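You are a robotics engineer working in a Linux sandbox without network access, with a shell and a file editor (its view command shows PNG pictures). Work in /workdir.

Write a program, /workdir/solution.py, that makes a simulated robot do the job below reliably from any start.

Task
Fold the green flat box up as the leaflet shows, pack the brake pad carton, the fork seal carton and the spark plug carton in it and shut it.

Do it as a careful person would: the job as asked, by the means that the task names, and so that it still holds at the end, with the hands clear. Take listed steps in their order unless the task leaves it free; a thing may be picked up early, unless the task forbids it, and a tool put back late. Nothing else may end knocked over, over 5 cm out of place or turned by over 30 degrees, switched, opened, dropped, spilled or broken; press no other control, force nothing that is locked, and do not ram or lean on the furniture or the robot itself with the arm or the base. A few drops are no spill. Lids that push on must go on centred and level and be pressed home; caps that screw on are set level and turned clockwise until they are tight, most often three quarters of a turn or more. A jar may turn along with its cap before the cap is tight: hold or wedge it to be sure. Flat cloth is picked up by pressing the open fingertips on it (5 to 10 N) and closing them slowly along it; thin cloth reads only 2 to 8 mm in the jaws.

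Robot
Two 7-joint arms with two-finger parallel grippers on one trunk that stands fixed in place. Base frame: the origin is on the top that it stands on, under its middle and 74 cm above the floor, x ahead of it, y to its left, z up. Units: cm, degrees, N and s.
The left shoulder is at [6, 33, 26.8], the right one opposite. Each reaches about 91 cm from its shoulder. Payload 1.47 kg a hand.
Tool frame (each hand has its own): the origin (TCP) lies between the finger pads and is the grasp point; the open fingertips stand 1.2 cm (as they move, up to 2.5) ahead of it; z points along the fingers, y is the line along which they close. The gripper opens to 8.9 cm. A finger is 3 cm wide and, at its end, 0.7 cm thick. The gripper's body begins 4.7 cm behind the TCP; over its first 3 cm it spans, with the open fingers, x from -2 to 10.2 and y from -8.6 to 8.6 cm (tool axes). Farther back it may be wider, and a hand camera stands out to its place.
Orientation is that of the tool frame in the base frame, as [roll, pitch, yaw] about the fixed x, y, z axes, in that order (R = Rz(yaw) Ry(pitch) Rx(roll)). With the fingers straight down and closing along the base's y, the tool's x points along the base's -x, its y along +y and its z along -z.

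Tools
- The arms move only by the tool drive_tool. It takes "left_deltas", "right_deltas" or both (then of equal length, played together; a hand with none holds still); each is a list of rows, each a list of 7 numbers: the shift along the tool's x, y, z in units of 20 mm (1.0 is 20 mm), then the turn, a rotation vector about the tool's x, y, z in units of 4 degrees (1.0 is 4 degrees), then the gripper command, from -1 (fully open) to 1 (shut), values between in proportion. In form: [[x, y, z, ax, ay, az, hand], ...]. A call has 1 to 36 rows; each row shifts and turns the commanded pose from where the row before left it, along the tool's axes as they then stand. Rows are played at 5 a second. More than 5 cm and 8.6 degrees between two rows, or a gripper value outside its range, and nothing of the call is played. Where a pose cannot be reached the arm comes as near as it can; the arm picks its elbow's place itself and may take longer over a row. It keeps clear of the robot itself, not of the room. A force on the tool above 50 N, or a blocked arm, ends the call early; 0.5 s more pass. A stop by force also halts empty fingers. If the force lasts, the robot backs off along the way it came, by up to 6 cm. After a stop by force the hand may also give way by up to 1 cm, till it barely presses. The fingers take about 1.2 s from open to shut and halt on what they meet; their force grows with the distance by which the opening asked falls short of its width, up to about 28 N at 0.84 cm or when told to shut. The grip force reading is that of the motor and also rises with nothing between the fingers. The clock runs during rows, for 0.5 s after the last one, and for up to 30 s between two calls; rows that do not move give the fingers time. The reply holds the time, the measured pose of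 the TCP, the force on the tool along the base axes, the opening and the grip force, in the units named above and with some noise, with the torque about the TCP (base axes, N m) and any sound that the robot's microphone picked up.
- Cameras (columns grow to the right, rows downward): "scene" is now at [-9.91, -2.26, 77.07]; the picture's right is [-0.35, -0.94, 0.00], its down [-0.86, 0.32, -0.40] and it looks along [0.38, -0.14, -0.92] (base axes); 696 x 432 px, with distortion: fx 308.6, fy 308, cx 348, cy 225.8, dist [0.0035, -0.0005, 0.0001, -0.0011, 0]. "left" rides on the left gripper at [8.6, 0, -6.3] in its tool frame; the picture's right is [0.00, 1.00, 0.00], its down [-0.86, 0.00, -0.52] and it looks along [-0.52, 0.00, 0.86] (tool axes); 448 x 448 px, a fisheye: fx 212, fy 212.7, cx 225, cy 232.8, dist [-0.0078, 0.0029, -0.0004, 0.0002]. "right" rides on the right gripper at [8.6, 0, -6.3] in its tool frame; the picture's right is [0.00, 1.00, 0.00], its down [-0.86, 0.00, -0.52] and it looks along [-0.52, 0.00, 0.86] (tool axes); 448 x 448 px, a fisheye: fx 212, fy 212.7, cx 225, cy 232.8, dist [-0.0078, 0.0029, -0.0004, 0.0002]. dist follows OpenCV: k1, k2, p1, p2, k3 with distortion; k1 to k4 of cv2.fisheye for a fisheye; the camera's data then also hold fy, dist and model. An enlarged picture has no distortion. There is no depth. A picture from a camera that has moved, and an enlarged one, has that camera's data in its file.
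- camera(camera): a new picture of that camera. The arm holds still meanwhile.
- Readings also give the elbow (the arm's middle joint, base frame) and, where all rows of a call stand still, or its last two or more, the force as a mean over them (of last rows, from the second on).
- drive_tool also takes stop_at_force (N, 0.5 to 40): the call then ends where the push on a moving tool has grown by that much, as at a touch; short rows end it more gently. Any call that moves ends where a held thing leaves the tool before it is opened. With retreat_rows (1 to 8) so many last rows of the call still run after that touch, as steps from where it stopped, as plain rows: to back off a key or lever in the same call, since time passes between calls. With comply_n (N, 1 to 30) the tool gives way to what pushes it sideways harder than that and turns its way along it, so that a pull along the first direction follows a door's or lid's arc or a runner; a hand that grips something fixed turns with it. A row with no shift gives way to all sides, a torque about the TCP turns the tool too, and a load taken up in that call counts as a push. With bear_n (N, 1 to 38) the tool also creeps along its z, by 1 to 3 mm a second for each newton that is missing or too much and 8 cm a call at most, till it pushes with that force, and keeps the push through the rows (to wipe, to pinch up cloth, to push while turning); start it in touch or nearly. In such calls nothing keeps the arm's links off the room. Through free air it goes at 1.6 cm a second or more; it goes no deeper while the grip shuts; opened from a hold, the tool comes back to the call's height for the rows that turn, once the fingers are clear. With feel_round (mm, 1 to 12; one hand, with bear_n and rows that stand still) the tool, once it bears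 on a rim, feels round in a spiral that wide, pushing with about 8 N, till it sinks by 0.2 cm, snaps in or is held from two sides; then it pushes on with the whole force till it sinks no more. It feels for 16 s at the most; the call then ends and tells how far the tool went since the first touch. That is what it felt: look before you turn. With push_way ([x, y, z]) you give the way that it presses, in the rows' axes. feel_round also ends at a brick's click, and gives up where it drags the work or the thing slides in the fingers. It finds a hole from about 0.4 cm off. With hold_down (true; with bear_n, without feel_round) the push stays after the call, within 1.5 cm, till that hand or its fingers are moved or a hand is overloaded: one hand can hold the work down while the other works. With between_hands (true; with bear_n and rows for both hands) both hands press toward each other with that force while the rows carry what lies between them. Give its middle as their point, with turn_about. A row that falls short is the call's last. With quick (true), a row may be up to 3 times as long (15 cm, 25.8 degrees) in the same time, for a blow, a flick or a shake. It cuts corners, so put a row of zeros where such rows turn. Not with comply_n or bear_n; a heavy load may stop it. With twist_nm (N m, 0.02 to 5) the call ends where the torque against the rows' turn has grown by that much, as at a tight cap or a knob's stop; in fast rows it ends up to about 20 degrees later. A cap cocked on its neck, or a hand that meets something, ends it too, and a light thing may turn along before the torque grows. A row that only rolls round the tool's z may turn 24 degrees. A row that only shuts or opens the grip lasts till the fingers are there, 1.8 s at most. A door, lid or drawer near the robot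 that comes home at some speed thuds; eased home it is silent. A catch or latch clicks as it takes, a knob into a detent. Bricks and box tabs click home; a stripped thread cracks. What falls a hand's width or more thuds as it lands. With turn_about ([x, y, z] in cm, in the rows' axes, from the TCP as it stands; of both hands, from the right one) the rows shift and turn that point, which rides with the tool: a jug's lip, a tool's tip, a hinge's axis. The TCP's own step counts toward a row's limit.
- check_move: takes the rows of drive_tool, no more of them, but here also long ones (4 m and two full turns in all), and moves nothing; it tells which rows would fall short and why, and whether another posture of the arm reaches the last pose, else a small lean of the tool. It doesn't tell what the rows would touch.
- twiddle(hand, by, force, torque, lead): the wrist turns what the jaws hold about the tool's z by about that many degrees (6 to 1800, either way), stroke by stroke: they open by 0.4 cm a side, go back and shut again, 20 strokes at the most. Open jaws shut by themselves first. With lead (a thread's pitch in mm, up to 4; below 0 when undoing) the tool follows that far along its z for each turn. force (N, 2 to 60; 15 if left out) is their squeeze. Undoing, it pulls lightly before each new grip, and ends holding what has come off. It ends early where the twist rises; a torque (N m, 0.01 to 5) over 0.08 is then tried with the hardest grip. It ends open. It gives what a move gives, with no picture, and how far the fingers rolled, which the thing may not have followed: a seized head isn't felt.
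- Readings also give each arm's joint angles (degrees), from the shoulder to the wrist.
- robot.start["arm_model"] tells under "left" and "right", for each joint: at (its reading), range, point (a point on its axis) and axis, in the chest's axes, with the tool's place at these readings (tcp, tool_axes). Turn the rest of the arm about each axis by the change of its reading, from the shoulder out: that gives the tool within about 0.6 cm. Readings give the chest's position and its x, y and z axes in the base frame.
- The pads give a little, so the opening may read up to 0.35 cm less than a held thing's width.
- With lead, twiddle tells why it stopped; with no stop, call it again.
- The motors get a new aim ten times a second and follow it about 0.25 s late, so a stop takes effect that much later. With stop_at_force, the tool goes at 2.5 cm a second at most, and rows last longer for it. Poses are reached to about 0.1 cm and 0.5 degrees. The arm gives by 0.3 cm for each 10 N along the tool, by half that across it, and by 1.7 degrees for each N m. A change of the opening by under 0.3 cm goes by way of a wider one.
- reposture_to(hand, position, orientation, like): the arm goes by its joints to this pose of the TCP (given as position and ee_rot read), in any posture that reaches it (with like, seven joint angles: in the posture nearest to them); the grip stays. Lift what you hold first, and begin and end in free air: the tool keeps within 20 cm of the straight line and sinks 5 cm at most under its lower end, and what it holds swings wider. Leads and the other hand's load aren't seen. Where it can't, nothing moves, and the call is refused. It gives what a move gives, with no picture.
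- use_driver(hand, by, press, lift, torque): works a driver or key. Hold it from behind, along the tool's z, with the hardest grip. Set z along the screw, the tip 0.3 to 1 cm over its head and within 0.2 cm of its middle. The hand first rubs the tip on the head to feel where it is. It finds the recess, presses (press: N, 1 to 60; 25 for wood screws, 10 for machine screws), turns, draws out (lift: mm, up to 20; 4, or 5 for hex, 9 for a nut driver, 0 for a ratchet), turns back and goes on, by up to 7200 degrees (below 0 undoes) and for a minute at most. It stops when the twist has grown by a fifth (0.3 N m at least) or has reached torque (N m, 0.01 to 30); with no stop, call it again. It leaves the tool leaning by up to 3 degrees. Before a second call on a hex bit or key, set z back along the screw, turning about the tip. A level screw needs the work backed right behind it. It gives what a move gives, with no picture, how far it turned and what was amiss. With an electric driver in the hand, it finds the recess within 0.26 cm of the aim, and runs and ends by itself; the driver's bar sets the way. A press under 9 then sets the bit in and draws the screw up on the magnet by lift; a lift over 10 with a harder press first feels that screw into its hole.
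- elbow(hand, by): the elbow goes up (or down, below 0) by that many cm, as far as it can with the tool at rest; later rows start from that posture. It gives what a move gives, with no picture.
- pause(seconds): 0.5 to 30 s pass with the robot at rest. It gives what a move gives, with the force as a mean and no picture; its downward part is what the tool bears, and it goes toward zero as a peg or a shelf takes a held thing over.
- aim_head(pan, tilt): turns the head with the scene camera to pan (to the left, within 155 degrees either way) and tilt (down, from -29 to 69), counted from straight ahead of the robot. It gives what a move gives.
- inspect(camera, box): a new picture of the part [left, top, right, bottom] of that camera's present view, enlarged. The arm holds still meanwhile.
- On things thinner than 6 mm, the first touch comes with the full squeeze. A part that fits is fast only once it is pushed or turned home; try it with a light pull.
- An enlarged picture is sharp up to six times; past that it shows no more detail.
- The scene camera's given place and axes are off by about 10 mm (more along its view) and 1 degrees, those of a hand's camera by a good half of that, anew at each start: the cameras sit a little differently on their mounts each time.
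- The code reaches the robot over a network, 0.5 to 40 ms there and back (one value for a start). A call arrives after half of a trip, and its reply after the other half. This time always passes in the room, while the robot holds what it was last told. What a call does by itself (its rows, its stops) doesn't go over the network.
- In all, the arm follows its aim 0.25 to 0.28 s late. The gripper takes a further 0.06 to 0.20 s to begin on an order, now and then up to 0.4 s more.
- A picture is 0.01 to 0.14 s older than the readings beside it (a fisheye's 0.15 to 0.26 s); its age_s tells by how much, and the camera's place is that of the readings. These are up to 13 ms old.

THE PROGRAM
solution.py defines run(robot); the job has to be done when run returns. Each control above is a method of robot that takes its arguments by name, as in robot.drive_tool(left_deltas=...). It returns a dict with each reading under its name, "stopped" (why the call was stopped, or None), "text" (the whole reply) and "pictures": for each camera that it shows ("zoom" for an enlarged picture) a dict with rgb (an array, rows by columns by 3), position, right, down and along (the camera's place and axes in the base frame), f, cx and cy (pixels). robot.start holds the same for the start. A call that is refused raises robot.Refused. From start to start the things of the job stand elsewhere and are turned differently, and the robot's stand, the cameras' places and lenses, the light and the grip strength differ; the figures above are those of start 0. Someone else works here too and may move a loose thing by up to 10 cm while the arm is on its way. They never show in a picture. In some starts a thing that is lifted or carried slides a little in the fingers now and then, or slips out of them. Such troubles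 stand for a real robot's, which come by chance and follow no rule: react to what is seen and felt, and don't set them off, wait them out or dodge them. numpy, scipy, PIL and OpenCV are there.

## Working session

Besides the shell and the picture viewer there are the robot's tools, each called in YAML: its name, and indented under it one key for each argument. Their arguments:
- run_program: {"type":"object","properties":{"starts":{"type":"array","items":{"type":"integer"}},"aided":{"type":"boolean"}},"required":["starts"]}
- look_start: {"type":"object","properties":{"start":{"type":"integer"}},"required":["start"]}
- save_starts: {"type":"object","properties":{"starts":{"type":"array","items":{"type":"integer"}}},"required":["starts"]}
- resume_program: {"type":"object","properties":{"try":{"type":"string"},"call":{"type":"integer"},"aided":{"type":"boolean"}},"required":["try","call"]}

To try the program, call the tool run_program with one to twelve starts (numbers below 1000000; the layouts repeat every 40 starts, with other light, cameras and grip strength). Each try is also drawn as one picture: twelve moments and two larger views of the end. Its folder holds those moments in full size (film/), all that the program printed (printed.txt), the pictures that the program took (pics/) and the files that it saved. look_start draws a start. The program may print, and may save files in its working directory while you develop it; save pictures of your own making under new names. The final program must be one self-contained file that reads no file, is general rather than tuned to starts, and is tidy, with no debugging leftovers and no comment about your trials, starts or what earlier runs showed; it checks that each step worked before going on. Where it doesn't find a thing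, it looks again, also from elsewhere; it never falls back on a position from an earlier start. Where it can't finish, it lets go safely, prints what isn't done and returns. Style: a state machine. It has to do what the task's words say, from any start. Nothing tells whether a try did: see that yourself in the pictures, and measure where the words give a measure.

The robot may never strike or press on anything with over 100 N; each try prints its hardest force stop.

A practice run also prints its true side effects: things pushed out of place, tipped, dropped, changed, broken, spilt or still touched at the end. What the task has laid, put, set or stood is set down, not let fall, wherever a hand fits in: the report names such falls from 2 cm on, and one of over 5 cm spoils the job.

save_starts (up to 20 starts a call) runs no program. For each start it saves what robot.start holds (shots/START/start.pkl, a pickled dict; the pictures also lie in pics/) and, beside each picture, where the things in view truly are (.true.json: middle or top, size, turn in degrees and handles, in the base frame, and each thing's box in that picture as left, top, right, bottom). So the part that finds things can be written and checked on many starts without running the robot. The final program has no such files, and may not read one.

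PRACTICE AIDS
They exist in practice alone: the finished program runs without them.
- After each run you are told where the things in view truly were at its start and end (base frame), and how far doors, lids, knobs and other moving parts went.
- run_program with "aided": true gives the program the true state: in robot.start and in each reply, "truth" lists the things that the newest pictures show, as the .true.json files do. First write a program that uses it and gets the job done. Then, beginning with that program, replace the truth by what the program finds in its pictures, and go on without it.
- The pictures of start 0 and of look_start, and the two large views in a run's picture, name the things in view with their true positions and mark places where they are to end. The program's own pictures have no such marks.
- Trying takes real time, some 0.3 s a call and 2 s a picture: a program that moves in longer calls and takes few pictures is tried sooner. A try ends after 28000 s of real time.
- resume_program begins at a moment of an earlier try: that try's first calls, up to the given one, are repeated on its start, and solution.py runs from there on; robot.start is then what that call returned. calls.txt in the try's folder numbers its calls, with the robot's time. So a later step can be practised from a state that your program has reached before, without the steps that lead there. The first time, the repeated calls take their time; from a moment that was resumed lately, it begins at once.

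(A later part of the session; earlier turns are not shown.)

run_program:
  starts: [46,57,58,60,61,62,66,68,71,76]
  aided: true

```text
start 46: the program ran to its end; ended at 1405 s after 960 calls; force stops 2, the hardest at 50 N; side effects: none; picture: runs/069_start46/film.png
truly, at the start (base frame, cm): green flat box middle [44.0, -57.6, 0.2], turned -75.0 degrees; brake pad carton middle [42.0, -27.0, 1.1], turned 133.0 degrees; green flat box inside top [44.2, -57.5, 0.3], turned -75.0 degrees; fork seal carton middle [35.2, -35.2, 1.0], turned -43.0 degrees; spark plug carton middle [55.0, -25.0, 1.2], turned -167.0 degrees; green flat box left front ear middle [30.6, -48.6, 0.2], turned to -0.0 degrees (shut 90.0, open 0.0); green flat box left side middle [40.9, -45.9, 0.2], turned to 0.0 degrees (shut 90.0, open 0.0); green flat box front wall middle [33.8, -60.3, 0.2], turned to -0.0 degrees (shut 90.0, open 0.0); green flat box wall top middle [31.1, -61.0, 0.2], turned to -0.0 degrees (shut 90.0, open 0.0); green flat box inner wall middle [28.5, -61.6, 0.2], turned to -0.0 degrees (shut 90.0, open 0.0); green flat box left back ear middle [51.1, -43.3, 0.2], turned to 0.0 degrees (shut 90.0, open 0.0); green flat box back wall middle [54.2, -54.9, 0.2], turned to -0.0 degrees (shut 90.0, open 0.0); green flat box right front ear middle [36.6, -72.0, 0.2], turned to -0.0 degrees (shut 90.0, open 0.0); green flat box right side middle [47.0, -69.3, 0.2], turned to 0.0 degrees (shut 90.0, open 0.0); green flat box right back ear middle [57.2, -66.6, 0.2], turned to 0.0 degrees (shut 90.0, open 0.0); green flat box left lid wing middle [61.5, -41.6, 0.2], turned to 0.0 degrees (shut 90.0, open 0.0)
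truly, at the end (base frame, cm): green flat box inside top [37.4, -24.8, 0.3], turned 5.0 degrees; green flat box wall top middle [38.2, -32.8, 5.0], turned to 90.5 degrees (shut 90.0, open 0.0); green flat box front wall middle [38.2, -33.1, 2.6], turned to 89.4 degrees (shut 90.0, open 0.0); green flat box inner wall middle [38.1, -32.4, 2.6], turned to 88.6 degrees (shut 90.0, open 0.0); green flat box left side middle [27.8, -25.8, 2.6], turned to 89.6 degrees (shut 90.0, open 0.0); green flat box left lid wing middle [28.4, -25.3, 2.8], turned to 95.2 degrees (shut 90.0, open 0.0); green flat box lid middle [37.4, -24.3, 4.6], turned to 94.9 degrees (shut 90.0, open 0.0); green flat box right side middle [47.1, -24.1, 2.6], turned to 89.6 degrees (shut 90.0, open 0.0); green flat box back wall middle [36.7, -16.8, 2.6], turned to 87.6 degrees (shut 90.0, open 0.0)
truly, parts that move: green flat box left front ear turns from 90 (shut) to 0 (open) degrees: -0 at the start, -30.2 to 146.6 on the way, 89.6 at the end; green flat box left side turns from 90 (shut) to 0 (open) degrees: 0 at the start, 0 to 147.3 on the way, 89.6 at the end; green flat box front wall turns from 90 (shut) to 0 (open) degrees: -0 at the start, -0 to 90.7 on the way, 89.4 at the end; green flat box wall top turns from 90 (shut) to 0 (open) degrees: -0 at the start, -0 to 97.8 on the way, 90.5 at the end; green flat box inner wall turns from 90 (shut) to 0 (open) degrees: -0 at the start, -1 to 108.3 on the way, 88.6 at the end; green flat box left back ear turns from 90 (shut) to 0 (open) degrees: 0 at the start, -30.1 to 156.3 on the way, 89.4 at the end; green flat box back wall turns from 90 (shut) to 0 (open) degrees: -0 at the start, -0.1 to 90.7 on the way, 87.6 at the end; green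 flat box right front ear turns from 90 (shut) to 0 (open) degrees: -0 at the start, -23.8 to 139.1 on the way, 89.6 at the end

start 57: the program ran to its end; ended at 1158 s after 798 calls; force stops 0; side effects: none; picture: runs/069_start57/film.png
truly, at the start (base frame, cm): green flat box middle [42.4, -57.0, 0.2], turned -21.0 degrees; brake pad carton middle [33.2, -24.4, 1.1], turned -173.0 degrees; green flat box inside top [42.4, -56.9, 0.3], turned -21.0 degrees; fork seal carton middle [48.7, -16.4, 1.0], turned 87.0 degrees; spark plug carton middle [38.7, -17.2, 1.2], turned 129.0 degrees; green flat box left back ear middle [34.8, -42.9, 0.2], turned to 0.0 degrees (shut 90.0, open 0.0); green flat box back wall middle [46.1, -47.1, 0.2], turned to -0.0 degrees (shut 90.0, open 0.0); green flat box left lid wing middle [39.4, -33.6, 0.2], turned to 0.0 degrees (shut 90.0, open 0.0); green flat box left side middle [31.1, -52.8, 0.2], turned to 0.0 degrees (shut 90.0, open 0.0); green flat box lid middle [49.7, -37.7, 0.2], turned to 0.0 degrees (shut 90.0, open 0.0); green flat box right back ear middle [57.3, -51.5, 0.2], turned to 0.0 degrees (shut 90.0, open 0.0); green flat box lid flap middle [53.1, -28.8, 0.2], turned to 0.0 degrees (shut 90.0, open 0.0); box leaflet middle [73.2, -17.6, 13.3], turned -43.0 degrees; green flat box right lid wing middle [60.1, -41.4, 0.2], turned to 0.0 degrees (shut 90.0, open 0.0); green flat box right side middle [53.6, -61.3, 0.2], turned to 0.0 degrees (shut 90.0, open 0.0); green flat box front wall middle [38.6, -66.9, 0.2], turned to -0.0 degrees (shut 90.0, open 0.0)
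truly, at the end (base frame, cm): green flat box middle [29.8, -20.9, 0.2], turned -130.0 degrees; green flat box inside top [29.9, -21.0, 0.3], turned -130.0 degrees; green flat box lid middle [30.3, -21.3, 4.6], turned to 94.9 degrees (shut 90.0, open 0.0); green flat box right side middle [23.5, -28.2, 2.6], turned to 89.7 degrees (shut 90.0, open 0.0); green flat box back wall middle [36.1, -26.2, 2.6], turned to 87.5 degrees (shut 90.0, open 0.0); green flat box wall top middle [23.8, -15.8, 4.9], turned to 91.2 degrees (shut 90.0, open 0.0); green flat box lid flap middle [24.5, -16.3, 2.3], turned to 84.7 degrees (shut 90.0, open 0.0); green flat box inner wall middle [24.1, -16.0, 2.6], turned to 87.9 degrees (shut 90.0, open 0.0); green flat box front wall middle [23.6, -15.6, 2.6], turned to 89.4 degrees (shut 90.0, open 0.0); green flat box left side middle [36.1, -13.5, 2.6], turned to 89.7 degrees (shut 90.0, open 0.0)
truly, parts that move: green flat box left back ear turns from 90 (shut) to 0 (open) degrees: 0 at the start, -23.5 to 163.7 on the way, 89.5 at the end; green flat box back wall turns from 90 (shut) to 0 (open) degrees: -0 at the start, -0.3 to 90.7 on the way, 87.5 at the end; green flat box left lid wing turns from 90 (shut) to 0 (open) degrees: 0 at the start, 0 to 162.8 on the way, 89.7 at the end; green flat box left side turns from 90 (shut) to 0 (open) degrees: 0 at the start, 0 to 144.7 on the way, 89.7 at the end; green flat box lid turns from 90 (shut) to 0 (open) degrees: 0 at the start, -8.8 to 95 on the way, 94.9 at the end; green flat box right back ear turns from 90 (shut) to 0 (open) degrees: 0 at the start, -24.1 to 158.5 on the way, 89.4 at the end; green flat box lid flap turns from 90 (shut) to 0 (open) degrees: 0 at the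 start, 0 to 111.6 on the way, 84.7 at the end; green flat box right lid wing turns from 90 (shut) to 0 (open) degrees: 0 at the start, 0 to 160.2 on the way, 94.2 at the end

start 58: the program ran to its end; ended at 1146 s after 787 calls; force stops 0; side effects: none; picture: runs/069_start58/film.png
truly, at the start (base frame, cm): green flat box middle [50.4, -62.7, 0.2], turned -22.0 degrees; brake pad carton middle [52.9, -26.0, 1.1], turned -125.0 degrees; green flat box inside top [50.5, -62.5, 0.3], turned -22.0 degrees; fork seal carton middle [62.0, -27.8, 1.0], turned -130.0 degrees; spark plug carton middle [37.3, -38.6, 1.2], turned 137.0 degrees; green flat box left back ear middle [43.2, -48.4, 0.2], turned to 0.0 degrees (shut 90.0, open 0.0); green flat box left lid wing middle [48.0, -39.1, 0.2], turned to 0.0 degrees (shut 90.0, open 0.0); green flat box left side middle [39.2, -58.2, 0.2], turned to 0.0 degrees (shut 90.0, open 0.0); green flat box back wall middle [54.4, -52.9, 0.2], turned to -0.0 degrees (shut 90.0, open 0.0); green flat box lid middle [58.1, -43.5, 0.2], turned to 0.0 degrees (shut 90.0, open 0.0); green flat box left front ear middle [35.2, -68.1, 0.2], turned to -0.0 degrees (shut 90.0, open 0.0); green flat box lid flap middle [61.7, -34.6, 0.2], turned to 0.0 degrees (shut 90.0, open 0.0); green flat box right back ear middle [65.5, -57.4, 0.2], turned to 0.0 degrees (shut 90.0, open 0.0); green flat box right lid wing middle [68.5, -47.4, 0.2], turned to 0.0 degrees (shut 90.0, open 0.0); green flat box front wall middle [46.5, -72.5, 0.2], turned to -0.0 degrees (shut 90.0, open 0.0); green flat box right side middle [61.6, -67.2, 0.2], turned to 0.0 degrees (shut 90.0, open 0.0)
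truly, at the end (base frame, cm): green flat box inside top [32.5, -26.3, 0.3], turned -1.0 degrees; green flat box wall top middle [32.3, -34.3, 5.0], turned to 86.5 degrees (shut 90.0, open 0.0); green flat box front wall middle [32.2, -34.7, 2.6], turned to 89.4 degrees (shut 90.0, open 0.0); green flat box inner wall middle [32.3, -33.9, 2.6], turned to 92.6 degrees (shut 90.0, open 0.0); green flat box left side middle [22.8, -26.2, 2.6], turned to 89.5 degrees (shut 90.0, open 0.0); green flat box left lid wing middle [23.4, -25.9, 2.8], turned to 94.7 degrees (shut 90.0, open 0.0); green flat box lid middle [32.5, -25.9, 4.6], turned to 93.8 degrees (shut 90.0, open 0.0); green flat box right side middle [42.1, -26.7, 2.6], turned to 89.6 degrees (shut 90.0, open 0.0); green flat box back wall middle [32.7, -18.3, 2.6], turned to 88.6 degrees (shut 90.0, open 0.0)
truly, parts that move: green flat box left back ear turns from 90 (shut) to 0 (open) degrees: 0 at the start, -25.9 to 158.6 on the way, 89.5 at the end; green flat box left lid wing turns from 90 (shut) to 0 (open) degrees: 0 at the start, 0 to 160.9 on the way, 94.7 at the end; green flat box left side turns from 90 (shut) to 0 (open) degrees: 0 at the start, 0 to 145.5 on the way, 89.5 at the end; green flat box back wall turns from 90 (shut) to 0 (open) degrees: -0 at the start, -0.1 to 90.7 on the way, 88.6 at the end; green flat box lid turns from 90 (shut) to 0 (open) degrees: 0 at the start, -3 to 93.8 on the way, 93.8 at the end; green flat box left front ear turns from 90 (shut) to 0 (open) degrees: -0 at the start, -25.9 to 145.7 on the way, 89.6 at the end; green flat box lid flap turns from 90 (shut) to 0 (open) degrees: 0 at the start, -0.1 to 109 on the way, 86.1 at the end; green flat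 box right back ear turns from 90 (shut) to 0 (open) degrees: 0 at the start, -27.9 to 158.9 on the way, 90.9 at the end

start 60: the program ran to its end; ended at 1210 s after 812 calls; force stops 0; side effects: none; picture: runs/069_start60/film.png
truly, at the start (base frame, cm): green flat box middle [49.0, -57.3, 0.2], turned -18.0 degrees; brake pad carton middle [38.7, -23.0, 1.1], turned -147.0 degrees; green flat box inside top [49.0, -57.2, 0.3], turned -18.0 degrees; fork seal carton middle [48.4, -16.6, 1.0], turned 126.0 degrees; spark plug carton middle [28.7, -37.1, 1.2], turned 131.0 degrees; green flat box left front ear middle [34.2, -63.9, 0.2], turned to -0.0 degrees (shut 90.0, open 0.0); green flat box inner wall middle [44.1, -72.5, 0.2], turned to 0.0 degrees (shut 90.0, open 0.0); green flat box left side middle [37.5, -53.6, 0.2], turned to 0.0 degrees (shut 90.0, open 0.0); green flat box wall top middle [44.9, -70.0, 0.2], turned to -0.0 degrees (shut 90.0, open 0.0); green flat box front wall middle [45.7, -67.4, 0.2], turned to -0.0 degrees (shut 90.0, open 0.0); green flat box left lid wing middle [44.9, -34.0, 0.2], turned to 0.0 degrees (shut 90.0, open 0.0); green flat box lid flap middle [58.2, -28.5, 0.2], turned to 0.0 degrees (shut 90.0, open 0.0)
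truly, at the end (base frame, cm): green flat box inside top [34.0, -27.2, 0.3], turned 4.0 degrees; green flat box wall top middle [34.5, -35.2, 5.0], turned to 90.0 degrees (shut 90.0, open 0.0); green flat box front wall middle [34.6, -35.5, 2.6], turned to 89.4 degrees (shut 90.0, open 0.0); green flat box inner wall middle [34.5, -34.8, 2.6], turned to 89.2 degrees (shut 90.0, open 0.0); green flat box lid middle [34.0, -26.6, 4.6], turned to 94.7 degrees (shut 90.0, open 0.0); green flat box left lid wing middle [25.0, -27.4, 2.8], turned to 94.7 degrees (shut 90.0, open 0.0); green flat box left side middle [24.4, -27.9, 2.6], turned to 89.6 degrees (shut 90.0, open 0.0); green flat box right side middle [43.7, -26.7, 2.6], turned to 89.6 degrees (shut 90.0, open 0.0); green flat box back wall middle [33.5, -19.1, 2.6], turned to 87.5 degrees (shut 90.0, open 0.0)
truly, parts that move: green flat box left front ear turns from 90 (shut) to 0 (open) degrees: -0 at the start, -27.9 to 141 on the way, 89.6 at the end; green flat box inner wall turns from 90 (shut) to 0 (open) degrees: 0 at the start, -1 to 108.8 on the way, 89.2 at the end; green flat box left side turns from 90 (shut) to 0 (open) degrees: 0 at the start, 0 to 146.6 on the way, 89.6 at the end; green flat box wall top turns from 90 (shut) to 0 (open) degrees: -0 at the start, -0 to 94.2 on the way, 90 at the end; green flat box front wall turns from 90 (shut) to 0 (open) degrees: -0 at the start, -0 to 90.8 on the way, 89.4 at the end; green flat box left lid wing turns from 90 (shut) to 0 (open) degrees: 0 at the start, 0 to 160.7 on the way, 94.7 at the end; green flat box lid flap turns from 90 (shut) to 0 (open) degrees: 0 at the start, 0 to 108.4 on the way, 84.9 at the end; green flat box lid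 turns from 90 (shut) to 0 (open) degrees: 0 at the start, -7.5 to 94.7 on the way, 94.7 at the end

start 61: the program ran to its end; ended at 1086 s after 742 calls; force stops 0; side effects: none; picture: runs/069_start61/film.png
truly, at the start (base frame, cm): green flat box middle [51.4, -63.1, 0.2], turned -53.0 degrees; brake pad carton middle [42.5, -28.8, 1.1], turned 106.0 degrees; green flat box inside top [51.5, -63.0, 0.3], turned -53.0 degrees; fork seal carton middle [53.9, -30.8, 1.0], turned -148.0 degrees; spark plug carton middle [37.4, -40.2, 1.2], turned 27.0 degrees; green flat box left side middle [44.1, -53.5, 0.2], turned to 0.0 degrees (shut 90.0, open 0.0); green flat box left front ear middle [35.5, -60.1, 0.2], turned to -0.0 degrees (shut 90.0, open 0.0); green flat box left back ear middle [52.4, -47.2, 0.2], turned to 0.0 degrees (shut 90.0, open 0.0); green flat box front wall middle [42.9, -69.5, 0.2], turned to -0.0 degrees (shut 90.0, open 0.0); green flat box wall top middle [40.8, -71.2, 0.2], turned to -0.0 degrees (shut 90.0, open 0.0); green flat box inner wall middle [38.6, -72.8, 0.2], turned to -0.0 degrees (shut 90.0, open 0.0); green flat box back wall middle [59.8, -56.7, 0.2], turned to -0.0 degrees (shut 90.0, open 0.0); green flat box left lid wing middle [61.3, -41.7, 0.2], turned to 0.0 degrees (shut 90.0, open 0.0)
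truly, at the end (base frame, cm): green flat box inside top [36.2, -27.8, 0.3], turned -2.0 degrees; green flat box wall top middle [36.0, -35.8, 4.9], turned to 91.5 degrees (shut 90.0, open 0.0); green flat box front wall middle [36.0, -36.2, 2.6], turned to 89.4 degrees (shut 90.0, open 0.0); green flat box inner wall middle [36.0, -35.4, 2.6], turned to 87.6 degrees (shut 90.0, open 0.0); green flat box left side middle [26.6, -27.6, 2.6], turned to 89.7 degrees (shut 90.0, open 0.0); green flat box left lid wing middle [27.2, -27.2, 2.8], turned to 95.5 degrees (shut 90.0, open 0.0); green flat box lid middle [36.3, -27.3, 4.6], turned to 94.7 degrees (shut 90.0, open 0.0); green flat box right side middle [45.9, -28.3, 2.6], turned to 89.7 degrees (shut 90.0, open 0.0); green flat box back wall middle [36.5, -19.7, 2.6], turned to 87.7 degrees (shut 90.0, open 0.0)
truly, parts that move: green flat box left side turns from 90 (shut) to 0 (open) degrees: 0 at the start, 0 to 147 on the way, 89.7 at the end; green flat box left front ear turns from 90 (shut) to 0 (open) degrees: -0 at the start, -29 to 143 on the way, 89.6 at the end; green flat box left back ear turns from 90 (shut) to 0 (open) degrees: 0 at the start, -29 to 160 on the way, 90.8 at the end; green flat box front wall turns from 90 (shut) to 0 (open) degrees: -0 at the start, -0.1 to 90.6 on the way, 89.4 at the end; green flat box wall top turns from 90 (shut) to 0 (open) degrees: -0 at the start, -0 to 98.1 on the way, 91.5 at the end; green flat box inner wall turns from 90 (shut) to 0 (open) degrees: -0 at the start, -0.9 to 108.5 on the way, 87.6 at the end; green flat box back wall turns from 90 (shut) to 0 (open) degrees: -0 at the start, -0.4 to 91 on the way, 87.7 at the end; green flat box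 left lid wing turns from 90 (shut) to 0 (open) degrees: 0 at the start, 0 to 162.3 on the way, 95.5 at the end

start 62: the program ran to its end; ended at 1048 s after 722 calls; force stops 0; side effects: none; picture: runs/069_start62/film.png
truly, at the start (base frame, cm): green flat box middle [47.9, -52.3, 0.2], turned -83.0 degrees; brake pad carton middle [36.7, -27.1, 1.1], turned 94.0 degrees; green flat box inside top [48.1, -52.3, 0.3], turned -83.0 degrees; fork seal carton middle [49.8, -21.9, 1.0], turned 1.0 degrees; spark plug carton middle [27.8, -37.4, 1.2], turned -112.0 degrees; green flat box left side middle [46.4, -40.4, 0.2], turned to 0.0 degrees (shut 90.0, open 0.0); green flat box left front ear middle [35.8, -41.7, 0.2], turned to -0.0 degrees (shut 90.0, open 0.0); green flat box front wall middle [37.4, -53.6, 0.2], turned to -0.0 degrees (shut 90.0, open 0.0); green flat box wall top middle [34.7, -54.0, 0.2], turned to -0.0 degrees (shut 90.0, open 0.0); green flat box inner wall middle [32.0, -54.3, 0.2], turned to 0.0 degrees (shut 90.0, open 0.0); green flat box left back ear middle [56.9, -39.1, 0.2], turned to 0.0 degrees (shut 90.0, open 0.0); green flat box back wall middle [58.4, -51.0, 0.2], turned to -0.0 degrees (shut 90.0, open 0.0); green flat box right side middle [49.4, -64.3, 0.2], turned to 0.0 degrees (shut 90.0, open 0.0); green flat box right front ear middle [38.7, -65.6, 0.2], turned to -0.0 degrees (shut 90.0, open 0.0); green flat box right back ear middle [59.8, -63.0, 0.2], turned to 0.0 degrees (shut 90.0, open 0.0); green flat box left lid wing middle [67.3, -38.8, 0.2], turned to 0.0 degrees (shut 90.0, open 0.0)
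truly, at the end (base frame, cm): green flat box middle [35.5, -22.7, 0.2], turned -123.0 degrees; green flat box inside top [35.6, -22.8, 0.3], turned -123.0 degrees; green flat box lid middle [36.1, -23.1, 4.6], turned to 94.9 degrees (shut 90.0, open 0.0); green flat box right side middle [30.2, -30.8, 2.6], turned to 89.7 degrees (shut 90.0, open 0.0); green flat box back wall middle [42.4, -27.3, 2.6], turned to 87.5 degrees (shut 90.0, open 0.0); green flat box wall top middle [28.9, -18.4, 5.0], turned to 89.6 degrees (shut 90.0, open 0.0); green flat box inner wall middle [29.2, -18.6, 2.6], turned to 89.5 degrees (shut 90.0, open 0.0); green flat box front wall middle [28.6, -18.2, 2.6], turned to 89.4 degrees (shut 90.0, open 0.0); green flat box left side middle [40.8, -14.7, 2.6], turned to 89.7 degrees (shut 90.0, open 0.0)
truly, parts that move: green flat box left side turns from 90 (shut) to 0 (open) degrees: 0 at the start, 0 to 146.4 on the way, 89.7 at the end; green flat box left front ear turns from 90 (shut) to 0 (open) degrees: -0 at the start, -27.9 to 141.4 on the way, 89.6 at the end; green flat box front wall turns from 90 (shut) to 0 (open) degrees: -0 at the start, -0 to 90.6 on the way, 89.4 at the end; green flat box wall top turns from 90 (shut) to 0 (open) degrees: -0 at the start, -0 to 91.5 on the way, 89.6 at the end; green flat box inner wall turns from 90 (shut) to 0 (open) degrees: 0 at the start, -0.9 to 109.2 on the way, 89.5 at the end; green flat box left back ear turns from 90 (shut) to 0 (open) degrees: 0 at the start, -27.9 to 157.8 on the way, 89.4 at the end; green flat box back wall turns from 90 (shut) to 0 (open) degrees: -0 at the start, -0.1 to 90.7 on the way, 87.5 at the end; green flat box right side turns from 90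 (shut) to 0 (open) degrees: 0 at the start, 0 to 145 on the way, 89.7 at the end

start 66: the program ran to its end; ended at 52 s after 31 calls; force stops 1, the hardest at 50 N; side effects: none; picture: runs/069_start66/film.png
truly, at the start (base frame, cm): green flat box middle [52.4, -60.1, 0.2], turned -60.0 degrees; brake pad carton middle [39.6, -30.6, 1.1], turned 0.0 degrees; green flat box inside top [52.5, -60.0, 0.3], turned -60.0 degrees; fork seal carton middle [32.1, -40.9, 1.0], turned 96.0 degrees; spark plug carton middle [55.9, -21.4, 1.2], turned 27.0 degrees; green flat box left front ear middle [37.0, -55.1, 0.2], turned to -0.0 degrees (shut 90.0, open 0.0); green flat box left side middle [46.3, -49.7, 0.2], turned to 0.0 degrees (shut 90.0, open 0.0); green flat box wall top middle [40.9, -66.8, 0.2], turned to -0.0 degrees (shut 90.0, open 0.0); green flat box front wall middle [43.2, -65.4, 0.2], turned to -0.0 degrees (shut 90.0, open 0.0); green flat box inner wall middle [38.5, -68.2, 0.2], turned to 0.0 degrees (shut 90.0, open 0.0); green flat box left back ear middle [55.4, -44.4, 0.2], turned to 0.0 degrees (shut 90.0, open 0.0); green flat box right front ear middle [49.2, -75.9, 0.2], turned to -0.0 degrees (shut 90.0, open 0.0); green flat box back wall middle [61.5, -54.8, 0.2], turned to -0.0 degrees (shut 90.0, open 0.0); green flat box right side middle [58.4, -70.5, 0.2], turned to 0.0 degrees (shut 90.0, open 0.0); box leaflet middle [78.5, -20.7, 13.3], turned -44.0 degrees; green flat box left lid wing middle [64.9, -40.0, 0.2], turned to 0.0 degrees (shut 90.0, open 0.0)
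truly, at the end (base frame, cm): green flat box middle [52.4, -60.1, 0.2], turned -60.0 degrees; brake pad carton middle [39.6, -30.6, 1.1], turned 0.0 degrees; green flat box inside top [52.5, -60.0, 0.3], turned -60.0 degrees; fork seal carton middle [32.1, -40.9, 1.0], turned 96.0 degrees; spark plug carton middle [55.9, -21.4, 1.2], turned 27.0 degrees
truly, parts that move: green flat box left front ear turns from 90 (shut) to 0 (open) degrees: -0 at the start, -0 to -0 on the way, -0 at the end; green flat box left side turns from 90 (shut) to 0 (open) degrees: 0 at the start, 0 to 0 on the way, 0 at the end; green flat box wall top turns from 90 (shut) to 0 (open) degrees: -0 at the start, -0 to -0 on the way, -0 at the end; green flat box front wall turns from 90 (shut) to 0 (open) degrees: -0 at the start, -0 to -0 on the way, -0 at the end; green flat box inner wall turns from 90 (shut) to 0 (open) degrees: 0 at the start, 0 to 0 on the way, 0 at the end; green flat box left back ear turns from 90 (shut) to 0 (open) degrees: 0 at the start, 0 to 0 on the way, 0 at the end; green flat box right front ear turns from 90 (shut) to 0 (open) degrees: -0 at the start, -0 to -0 on the way, -0 at the end; green flat box back wall turns from 90 (shut) to 0 (open) degrees: -0 at the start, -0 to -0 on the way, -0 at the end

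start 68: the program crashed; ended at 1826 s after 1048 calls; force stops 0; side effects: none; picture: runs/069_start68/film.png
truly, at the start (base frame, cm): green flat box middle [40.9, -57.1, 0.2], turned -51.0 degrees; brake pad carton middle [33.7, -19.4, 1.1], turned -40.0 degrees; green flat box inside top [41.0, -56.9, 0.3], turned -51.0 degrees; fork seal carton middle [40.5, -12.6, 1.0], turned -65.0 degrees; spark plug carton middle [44.0, -25.7, 1.2], turned -132.0 degrees; green flat box left side middle [33.3, -47.6, 0.2], turned to 0.0 degrees (shut 90.0, open 0.0); green flat box left front ear middle [24.9, -54.4, 0.2], turned to -0.0 degrees (shut 90.0, open 0.0); green flat box front wall middle [32.6, -63.7, 0.2], turned to -0.0 degrees (shut 90.0, open 0.0); green flat box wall top middle [30.5, -65.4, 0.2], turned to -0.0 degrees (shut 90.0, open 0.0); green flat box left back ear middle [41.5, -41.1, 0.2], turned to 0.0 degrees (shut 90.0, open 0.0); green flat box back wall middle [49.1, -50.4, 0.2], turned to -0.0 degrees (shut 90.0, open 0.0); green flat box inner wall middle [28.4, -67.1, 0.2], turned to -0.0 degrees (shut 90.0, open 0.0); green flat box right side middle [48.4, -66.5, 0.2], turned to 0.0 degrees (shut 90.0, open 0.0); green flat box right front ear middle [40.0, -73.2, 0.2], turned to -0.0 degrees (shut 90.0, open 0.0); green flat box right back ear middle [56.6, -59.9, 0.2], turned to 0.0 degrees (shut 90.0, open 0.0); green flat box left lid wing middle [50.3, -35.3, 0.2], turned to 0.0 degrees (shut 90.0, open 0.0)
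truly, at the end (base frame, cm): green flat box middle [35.8, -27.6, 0.2], turned -1.0 degrees; brake pad carton middle [38.0, -29.6, 1.4], turned -2.0 degrees; green flat box inside top [35.8, -27.4, 0.3], turned -1.0 degrees; fork seal carton middle [30.8, -24.9, 1.3], turned 177.0 degrees; spark plug carton middle [39.2, -23.4, 1.5], turned -1.0 degrees; green flat box lid flap middle [36.0, -20.4, 19.7], turned to 62.7 degrees (shut 90.0, open 0.0); green flat box lid middle [36.0, -17.5, 11.5], turned to 47.1 degrees (shut 90.0, open 0.0); green flat box left lid wing middle [26.9, -19.2, 11.5], turned to 93.9 degrees (shut 90.0, open 0.0); green flat box right lid wing middle [45.2, -19.6, 11.5], turned to 89.2 degrees (shut 90.0, open 0.0); green flat box wall top middle [35.6, -35.5, 4.9], turned to 94.6 degrees (shut 90.0, open 0.0); green flat box front wall middle [35.6, -35.8, 2.6], turned to 89.4 degrees (shut 90.0, open 0.0); green flat box back wall middle [36.0, -17.9, 2.0], turned to 51.0 degrees (shut 90.0, open 0.0); green flat box left back ear middle [29.0, -19.8, 2.6], turned to 93.5 degrees (shut 90.0, open 0.0); green flat box right back ear middle [42.9, -20.1, 2.6], turned to 93.3 degrees (shut 90.0, open 0.0); green flat box left side middle [26.1, -27.4, 2.6], turned to 89.8 degrees (shut 90.0, open 0.0); green flat box right side middle [45.5, -27.8, 2.6], turned to 89.8 degrees (shut 90.0, open 0.0)
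truly, parts that move: green flat box left side turns from 90 (shut) to 0 (open) degrees: 0 at the start, 0 to 147.2 on the way, 89.8 at the end; green flat box left front ear turns from 90 (shut) to 0 (open) degrees: -0 at the start, -29.8 to 150.7 on the way, 89.6 at the end; green flat box front wall turns from 90 (shut) to 0 (open) degrees: -0 at the start, -0 to 90.9 on the way, 89.4 at the end; green flat box wall top turns from 90 (shut) to 0 (open) degrees: -0 at the start, -0 to 97 on the way, 94.6 at the end; green flat box left back ear turns from 90 (shut) to 0 (open) degrees: 0 at the start, -29.7 to 162 on the way, 93.5 at the end; green flat box back wall turns from 90 (shut) to 0 (open) degrees: -0 at the start, -0.4 to 91.5 on the way, 51 at the end; green flat box inner wall turns from 90 (shut) to 0 (open) degrees: -0 at the start, -1 to 108.2 on the way, 84.5 at the end; green flat box right side turns from 90 (shut) to 0 (open) degrees: 0 at the start, 0 to 145 on the way, 89.8 at the end
too many calls

start 71: the program ran to its end; ended at 1166 s after 787 calls; force stops 0; side effects: none; picture: runs/069_start71/film.png
truly, at the start (base frame, cm): green flat box middle [30.4, 18.9, 0.2], turned 92.0 degrees; brake pad carton middle [18.0, -13.8, 1.1], turned 179.0 degrees; green flat box inside top [30.2, 18.9, 0.3], turned 92.0 degrees; fork seal carton middle [0.4, -9.8, 1.0], turned -66.0 degrees; spark plug carton middle [31.1, -3.7, 1.2], turned 71.0 degrees; green flat box right front ear middle [40.6, 31.4, 0.2], turned to -0.0 degrees (shut 90.0, open 0.0); green flat box wall top middle [43.7, 19.4, 0.2], turned to -0.0 degrees (shut 90.0, open 0.0); green flat box inner wall middle [46.4, 19.5, 0.2], turned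 to -0.0 degrees (shut 90.0, open 0.0); green flat box front wall middle [41.0, 19.3, 0.2], turned to -0.0 degrees (shut 90.0, open 0.0); green flat box right side middle [29.9, 30.9, 0.2], turned to 0.0 degrees (shut 90.0, open 0.0); green flat box left front ear middle [41.6, 7.3, 0.2], turned to -0.0 degrees (shut 90.0, open 0.0); green flat box left side middle [30.9, 6.8, 0.2], turned to 0.0 degrees (shut 90.0, open 0.0); green flat box right back ear middle [19.4, 30.5, 0.2], turned to 0.0 degrees (shut 90.0, open 0.0); green flat box back wall middle [19.8, 18.4, 0.2], turned to -0.0 degrees (shut 90.0, open 0.0); green flat box left back ear middle [20.4, 6.4, 0.2], turned to 0.0 degrees (shut 90.0, open 0.0); green flat box right lid wing middle [9.0, 29.1, 0.2], turned to 0.0 degrees (shut 90.0, open 0.0)
truly, at the end (base frame, cm): green flat box inside top [36.6, -20.2, 0.3], turned 3.0 degrees; green flat box wall top middle [37.0, -28.2, 4.9], turned to 91.7 degrees (shut 90.0, open 0.0); green flat box front wall middle [37.0, -28.6, 2.6], turned to 89.4 degrees (shut 90.0, open 0.0); green flat box inner wall middle [37.0, -27.9, 2.6], turned to 87.5 degrees (shut 90.0, open 0.0); green flat box left side middle [27.0, -20.8, 2.6], turned to 89.6 degrees (shut 90.0, open 0.0); green flat box left lid wing middle [27.6, -20.3, 2.8], turned to 94.6 degrees (shut 90.0, open 0.0); green flat box lid middle [36.6, -19.7, 4.6], turned to 94.8 degrees (shut 90.0, open 0.0); green flat box right side middle [46.3, -20.0, 2.6], turned to 89.6 degrees (shut 90.0, open 0.0); green flat box back wall middle [36.3, -12.1, 2.6], turned to 87.5 degrees (shut 90.0, open 0.0)
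truly, parts that move: green flat box right front ear turns from 90 (shut) to 0 (open) degrees: -0 at the start, -27.9 to 144.9 on the way, 89.6 at the end; green flat box wall top turns from 90 (shut) to 0 (open) degrees: -0 at the start, -0 to 98.4 on the way, 91.7 at the end; green flat box inner wall turns from 90 (shut) to 0 (open) degrees: -0 at the start, -0.9 to 109.1 on the way, 87.5 at the end; green flat box front wall turns from 90 (shut) to 0 (open) degrees: -0 at the start, -0.1 to 90.9 on the way, 89.4 at the end; green flat box right side turns from 90 (shut) to 0 (open) degrees: 0 at the start, 0 to 146.5 on the way, 89.6 at the end; green flat box left front ear turns from 90 (shut) to 0 (open) degrees: -0 at the start, -41.6 to 145.5 on the way, 89.6 at the end; green flat box left side turns from 90 (shut) to 0 (open) degrees: 0 at the start, 0 to 150 on the way, 89.6 at the end; green flat box right back ear turns from 90 (shut) to 0 (open) degrees: 0 at the start, -27.9 to 159.3 on the way, 89.4 at the end

start 76: the program ran to its end; ended at 1106 s after 739 calls; force stops 1, the hardest at 50 N; side effects: none; picture: runs/069_start76/film.png
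truly, at the start (base frame, cm): green flat box middle [31.5, 25.6, 0.2], turned 71.0 degrees; brake pad carton middle [28.7, -0.3, 1.1], turned 153.0 degrees; green flat box inside top [31.3, 25.6, 0.3], turned 71.0 degrees; fork seal carton middle [13.3, 4.9, 1.0], turned 66.0 degrees; spark plug carton middle [16.0, -7.2, 1.2], turned -21.0 degrees; green flat box left front ear middle [37.6, 10.7, 0.2], turned to -0.0 degrees (shut 90.0, open 0.0); green flat box inner wall middle [46.6, 20.3, 0.2], turned to 0.0 degrees (shut 90.0, open 0.0); green flat box wall top middle [44.0, 21.2, 0.2], turned to -0.0 degrees (shut 90.0, open 0.0); green flat box front wall middle [41.5, 22.1, 0.2], turned to -0.0 degrees (shut 90.0, open 0.0); green flat box left side middle [27.5, 14.2, 0.2], turned to 0.0 degrees (shut 90.0, open 0.0); green flat box right side middle [35.5, 37.0, 0.2], turned to 0.0 degrees (shut 90.0, open 0.0); green flat box right back ear middle [25.5, 40.4, 0.2], turned to 0.0 degrees (shut 90.0, open 0.0); green flat box right front ear middle [45.6, 33.4, 0.2], turned to -0.0 degrees (shut 90.0, open 0.0); green flat box left back ear middle [17.6, 17.7, 0.2], turned to 0.0 degrees (shut 90.0, open 0.0); green flat box right lid wing middle [15.4, 42.9, 0.2], turned to 0.0 degrees (shut 90.0, open 0.0); green flat box back wall middle [21.5, 29.1, 0.2], turned to -0.0 degrees (shut 90.0, open 0.0)
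truly, at the end (base frame, cm): green flat box inside top [35.1, -19.7, 0.3], turned 0.0 degrees; green flat box wall top middle [35.1, -27.8, 4.9], turned to 94.4 degrees (shut 90.0, open 0.0); green flat box front wall middle [35.1, -28.1, 2.6], turned to 89.4 degrees (shut 90.0, open 0.0); green flat box inner wall middle [35.1, -27.4, 2.5], turned to 84.8 degrees (shut 90.0, open 0.0); green flat box lid middle [35.1, -19.2, 4.6], turned to 94.9 degrees (shut 90.0, open 0.0); green flat box left lid wing middle [26.1, -19.4, 2.8], turned to 94.2 degrees (shut 90.0, open 0.0); green flat box left side middle [25.5, -19.9, 2.6], turned to 89.7 degrees (shut 90.0, open 0.0); green flat box right side middle [44.8, -20.0, 2.6], turned to 89.7 degrees (shut 90.0, open 0.0); green flat box back wall middle [35.2, -11.6, 2.6], turned to 87.5 degrees (shut 90.0, open 0.0)
truly, parts that move: green flat box left front ear turns from 90 (shut) to 0 (open) degrees: -0 at the start, -22.8 to 145.8 on the way, 89.6 at the end; green flat box inner wall turns from 90 (shut) to 0 (open) degrees: 0 at the start, -1 to 108.5 on the way, 84.8 at the end; green flat box wall top turns from 90 (shut) to 0 (open) degrees: -0 at the start, -0 to 97.8 on the way, 94.4 at the end; green flat box front wall turns from 90 (shut) to 0 (open) degrees: -0 at the start, -0.1 to 90.8 on the way, 89.4 at the end; green flat box left side turns from 90 (shut) to 0 (open) degrees: 0 at the start, 0 to 144.4 on the way, 89.7 at the end; green flat box right side turns from 90 (shut) to 0 (open) degrees: 0 at the start, 0 to 147.1 on the way, 89.7 at the end; green flat box right back ear turns from 90 (shut) to 0 (open) degrees: 0 at the start, -28.9 to 161.8 on the way, 93.8 at the end; green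 flat box right front ear turns from 90 (shut) to 0 (open) degrees: -0 at the start, -29 to 144.9 on the way, 89.6 at the end
```

```bash
cd /workdir; cat runs/069_start66/log.txt | cut -c1-230; cat runs/069_start66/calls.txt | tr '\n' ';' | cut -c1-900; echo; grep -HnE "^[a-z_]+: |LIMIT|limit" runs/069_*/log.txt | sed 's/runs\/069_//; s/\/log.txt//' | cut -c1-150
```

```text
 fit#6 n6 q0.00 err[52.4 -60.1] 60.0
 fit#6 n6 q0.00 [ 2.5 13 -27 ] err[77.6 -42.5] 33.0
 fit#6 n6 q0.98 [52.9 -60.5 -59.7] err[-0.6 -0.2] 0.3
 carton blue r55 q0.93 [32.5 -41.2 7 ] ('err', array([0.4, -0.3]), 1.0, 0)
 carton yellow r55 q0.47 [56.3 -21.6 29 ] ('err', array([0.4, -0.2]), 1.2, 0)
 carton yellow r90 q0.47 [56.4 -21.5 29 ] ('err', array([0.5, -0.1]), 1.2, 0)
 carton red r55 q0.82 [39.9 -30.9 0 ] ('err', array([0.3, -0.3]), 1.1, 0)
 fit#12 n6 q0.97 err[-0 0] 0.3
 carton yellow r55 q0.00 [20 -65.8 1 ] ('err', array([-35.9, -44.4]), 1.2, 0)
 carton yellow r90 q0.16 [56 -21.4 25 ] ('err', array([0.1, 0 ]), 1.2, 0)
 STOP (left hand): passed its limit at 50 N 
survey: the box and the three cartons are not all to be seen
not done: left side
not done: right side
not done: left front ear
not done: right front ear
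not done: left back ear
not done: right back ear
not done: front wall
not done: left lid wing
not done: right lid wing
not done: lid flap
not done: cartons
not done: lid
1 1.1 s pause;2 1.1 s camera;3 1.2 s camera;4 1.3 s camera;5 3.1 s aim_head;6 4.1 s pause;7 4.2 s camera;8 6.3 s aim_head;9 7.3 s pause;10 7.3 s camera;11 9.5 s aim_head;12 10.5 s pause;13 10.5 s camera;14 30.9 s reposture_to;15 33.3 s reposture_to;16 34.3 s pause;17 34.3 s camera;18 34.4 s camera;19 34.4 s camera;20 37.6 s aim_head;21 38.6 s pause;22 38.6 s camera;23 40.8 s aim_head;24 41.8 s pause;25 41.8 s camera;26 43.9 s aim_head;27 45.0 s pause;28 45.0 s camera;29 50.8 s reposture_to;30 51.6 s reposture_to;31 52.4 s reposture_to;

start46:38: STOP in row 3 (right hand): passed its limit at 50 N 
start46:39:fold: stopped in row 3 (right hand): the force on the tool passed its limit at 50 N (the readings are from after the stop); the commanded p
start46:68: STOP in row 3 (right hand): passed its limit at 50 N 
start46:69:fold: stopped in row 3 (right hand): the force on the tool passed its limit at 50 N (the readings are from after the stop); the commanded p
start46:103:check: the left side is folded by only -1 degrees
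start57:25:clear_way: the left arm was stopped on its way: stopped (left hand): the held thing left the tool; the commanded pose is now the measured o
start58:18:clear_way: stopped in row 3 (right hand): the held thing left the tool; the commanded pose is now the measured one
start61:25:clear_way: the left arm was stopped on its way: stopped (left hand): the held thing left the tool; the commanded pose is now the measured o
start62:24:clear_way: the left arm was stopped on its way: stopped (left hand): the held thing left the tool; the commanded pose is now the measured o
start66:11: STOP (left hand): passed its limit at 50 N 
start66:12:survey: the box and the three cartons are not all to be seen
start68:228:fold: the lid did not go down
start68:238:slide: stopped in row 6 (right hand): the force on the tool changed by as much as was asked; the commanded pose now lies on the row's line
start68:245:slide: stopped in row 3 (right hand): the force on the tool changed by as much as was asked; the commanded pose now lies on the row's line
start68:252:slide: stopped in row 3 (right hand): the force on the tool changed by as much as was asked; the commanded pose now lies on the row's line
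start68:262:fold: the lid did not go down
start68:291:fold: the box is not where it was
start68:320:fold: the box is not where it was
start68:334:fold: the box is not where it was
start68:354:fold: stopped in row 24 (left hand): the force on the tool changed by as much as was asked; the commanded pose now lies on the row's line,
start68:364:fold: stopped in row 23 (left hand): the force on the tool changed by as much as was asked; the commanded pose now lies on the row's line,
start68:369:LIMIT 1048 3553.607347726822
start71:201:pack: the right arm was stopped on its way: stopped (right hand): the held thing left the tool; the commanded pose is now the measured one
start71:224:pack: the right arm was stopped on its way: stopped (right hand): the held thing left the tool; the commanded pose is now the measured one
start71:246:fold: stopped in row 11 (right hand): the force on the tool changed by as much as was asked; the commanded pose now lies on the row's line
start76:194:pack: stopped in row 3 (right hand): the held thing left the tool; the commanded pose is now the measured one
start76:217: STOP in row 3 (right hand): passed its limit at 50 N 
start76:218:fold: stopped in row 3 (right hand): the force on the tool passed its limit at 50 N (the readings are from after the stop); the commanded 
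```

View /workdir/runs/069_start66/film.png

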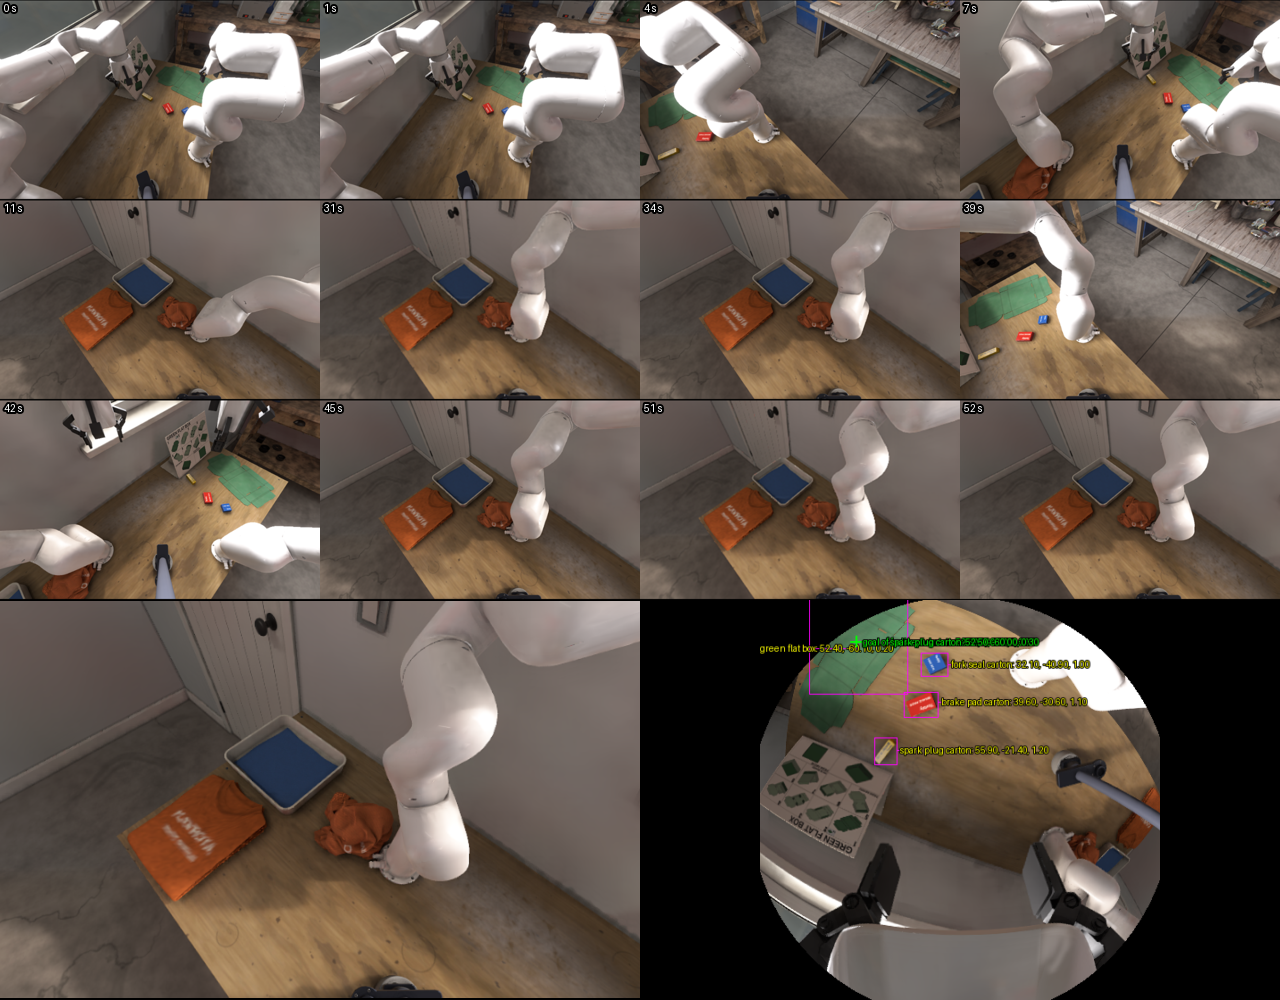

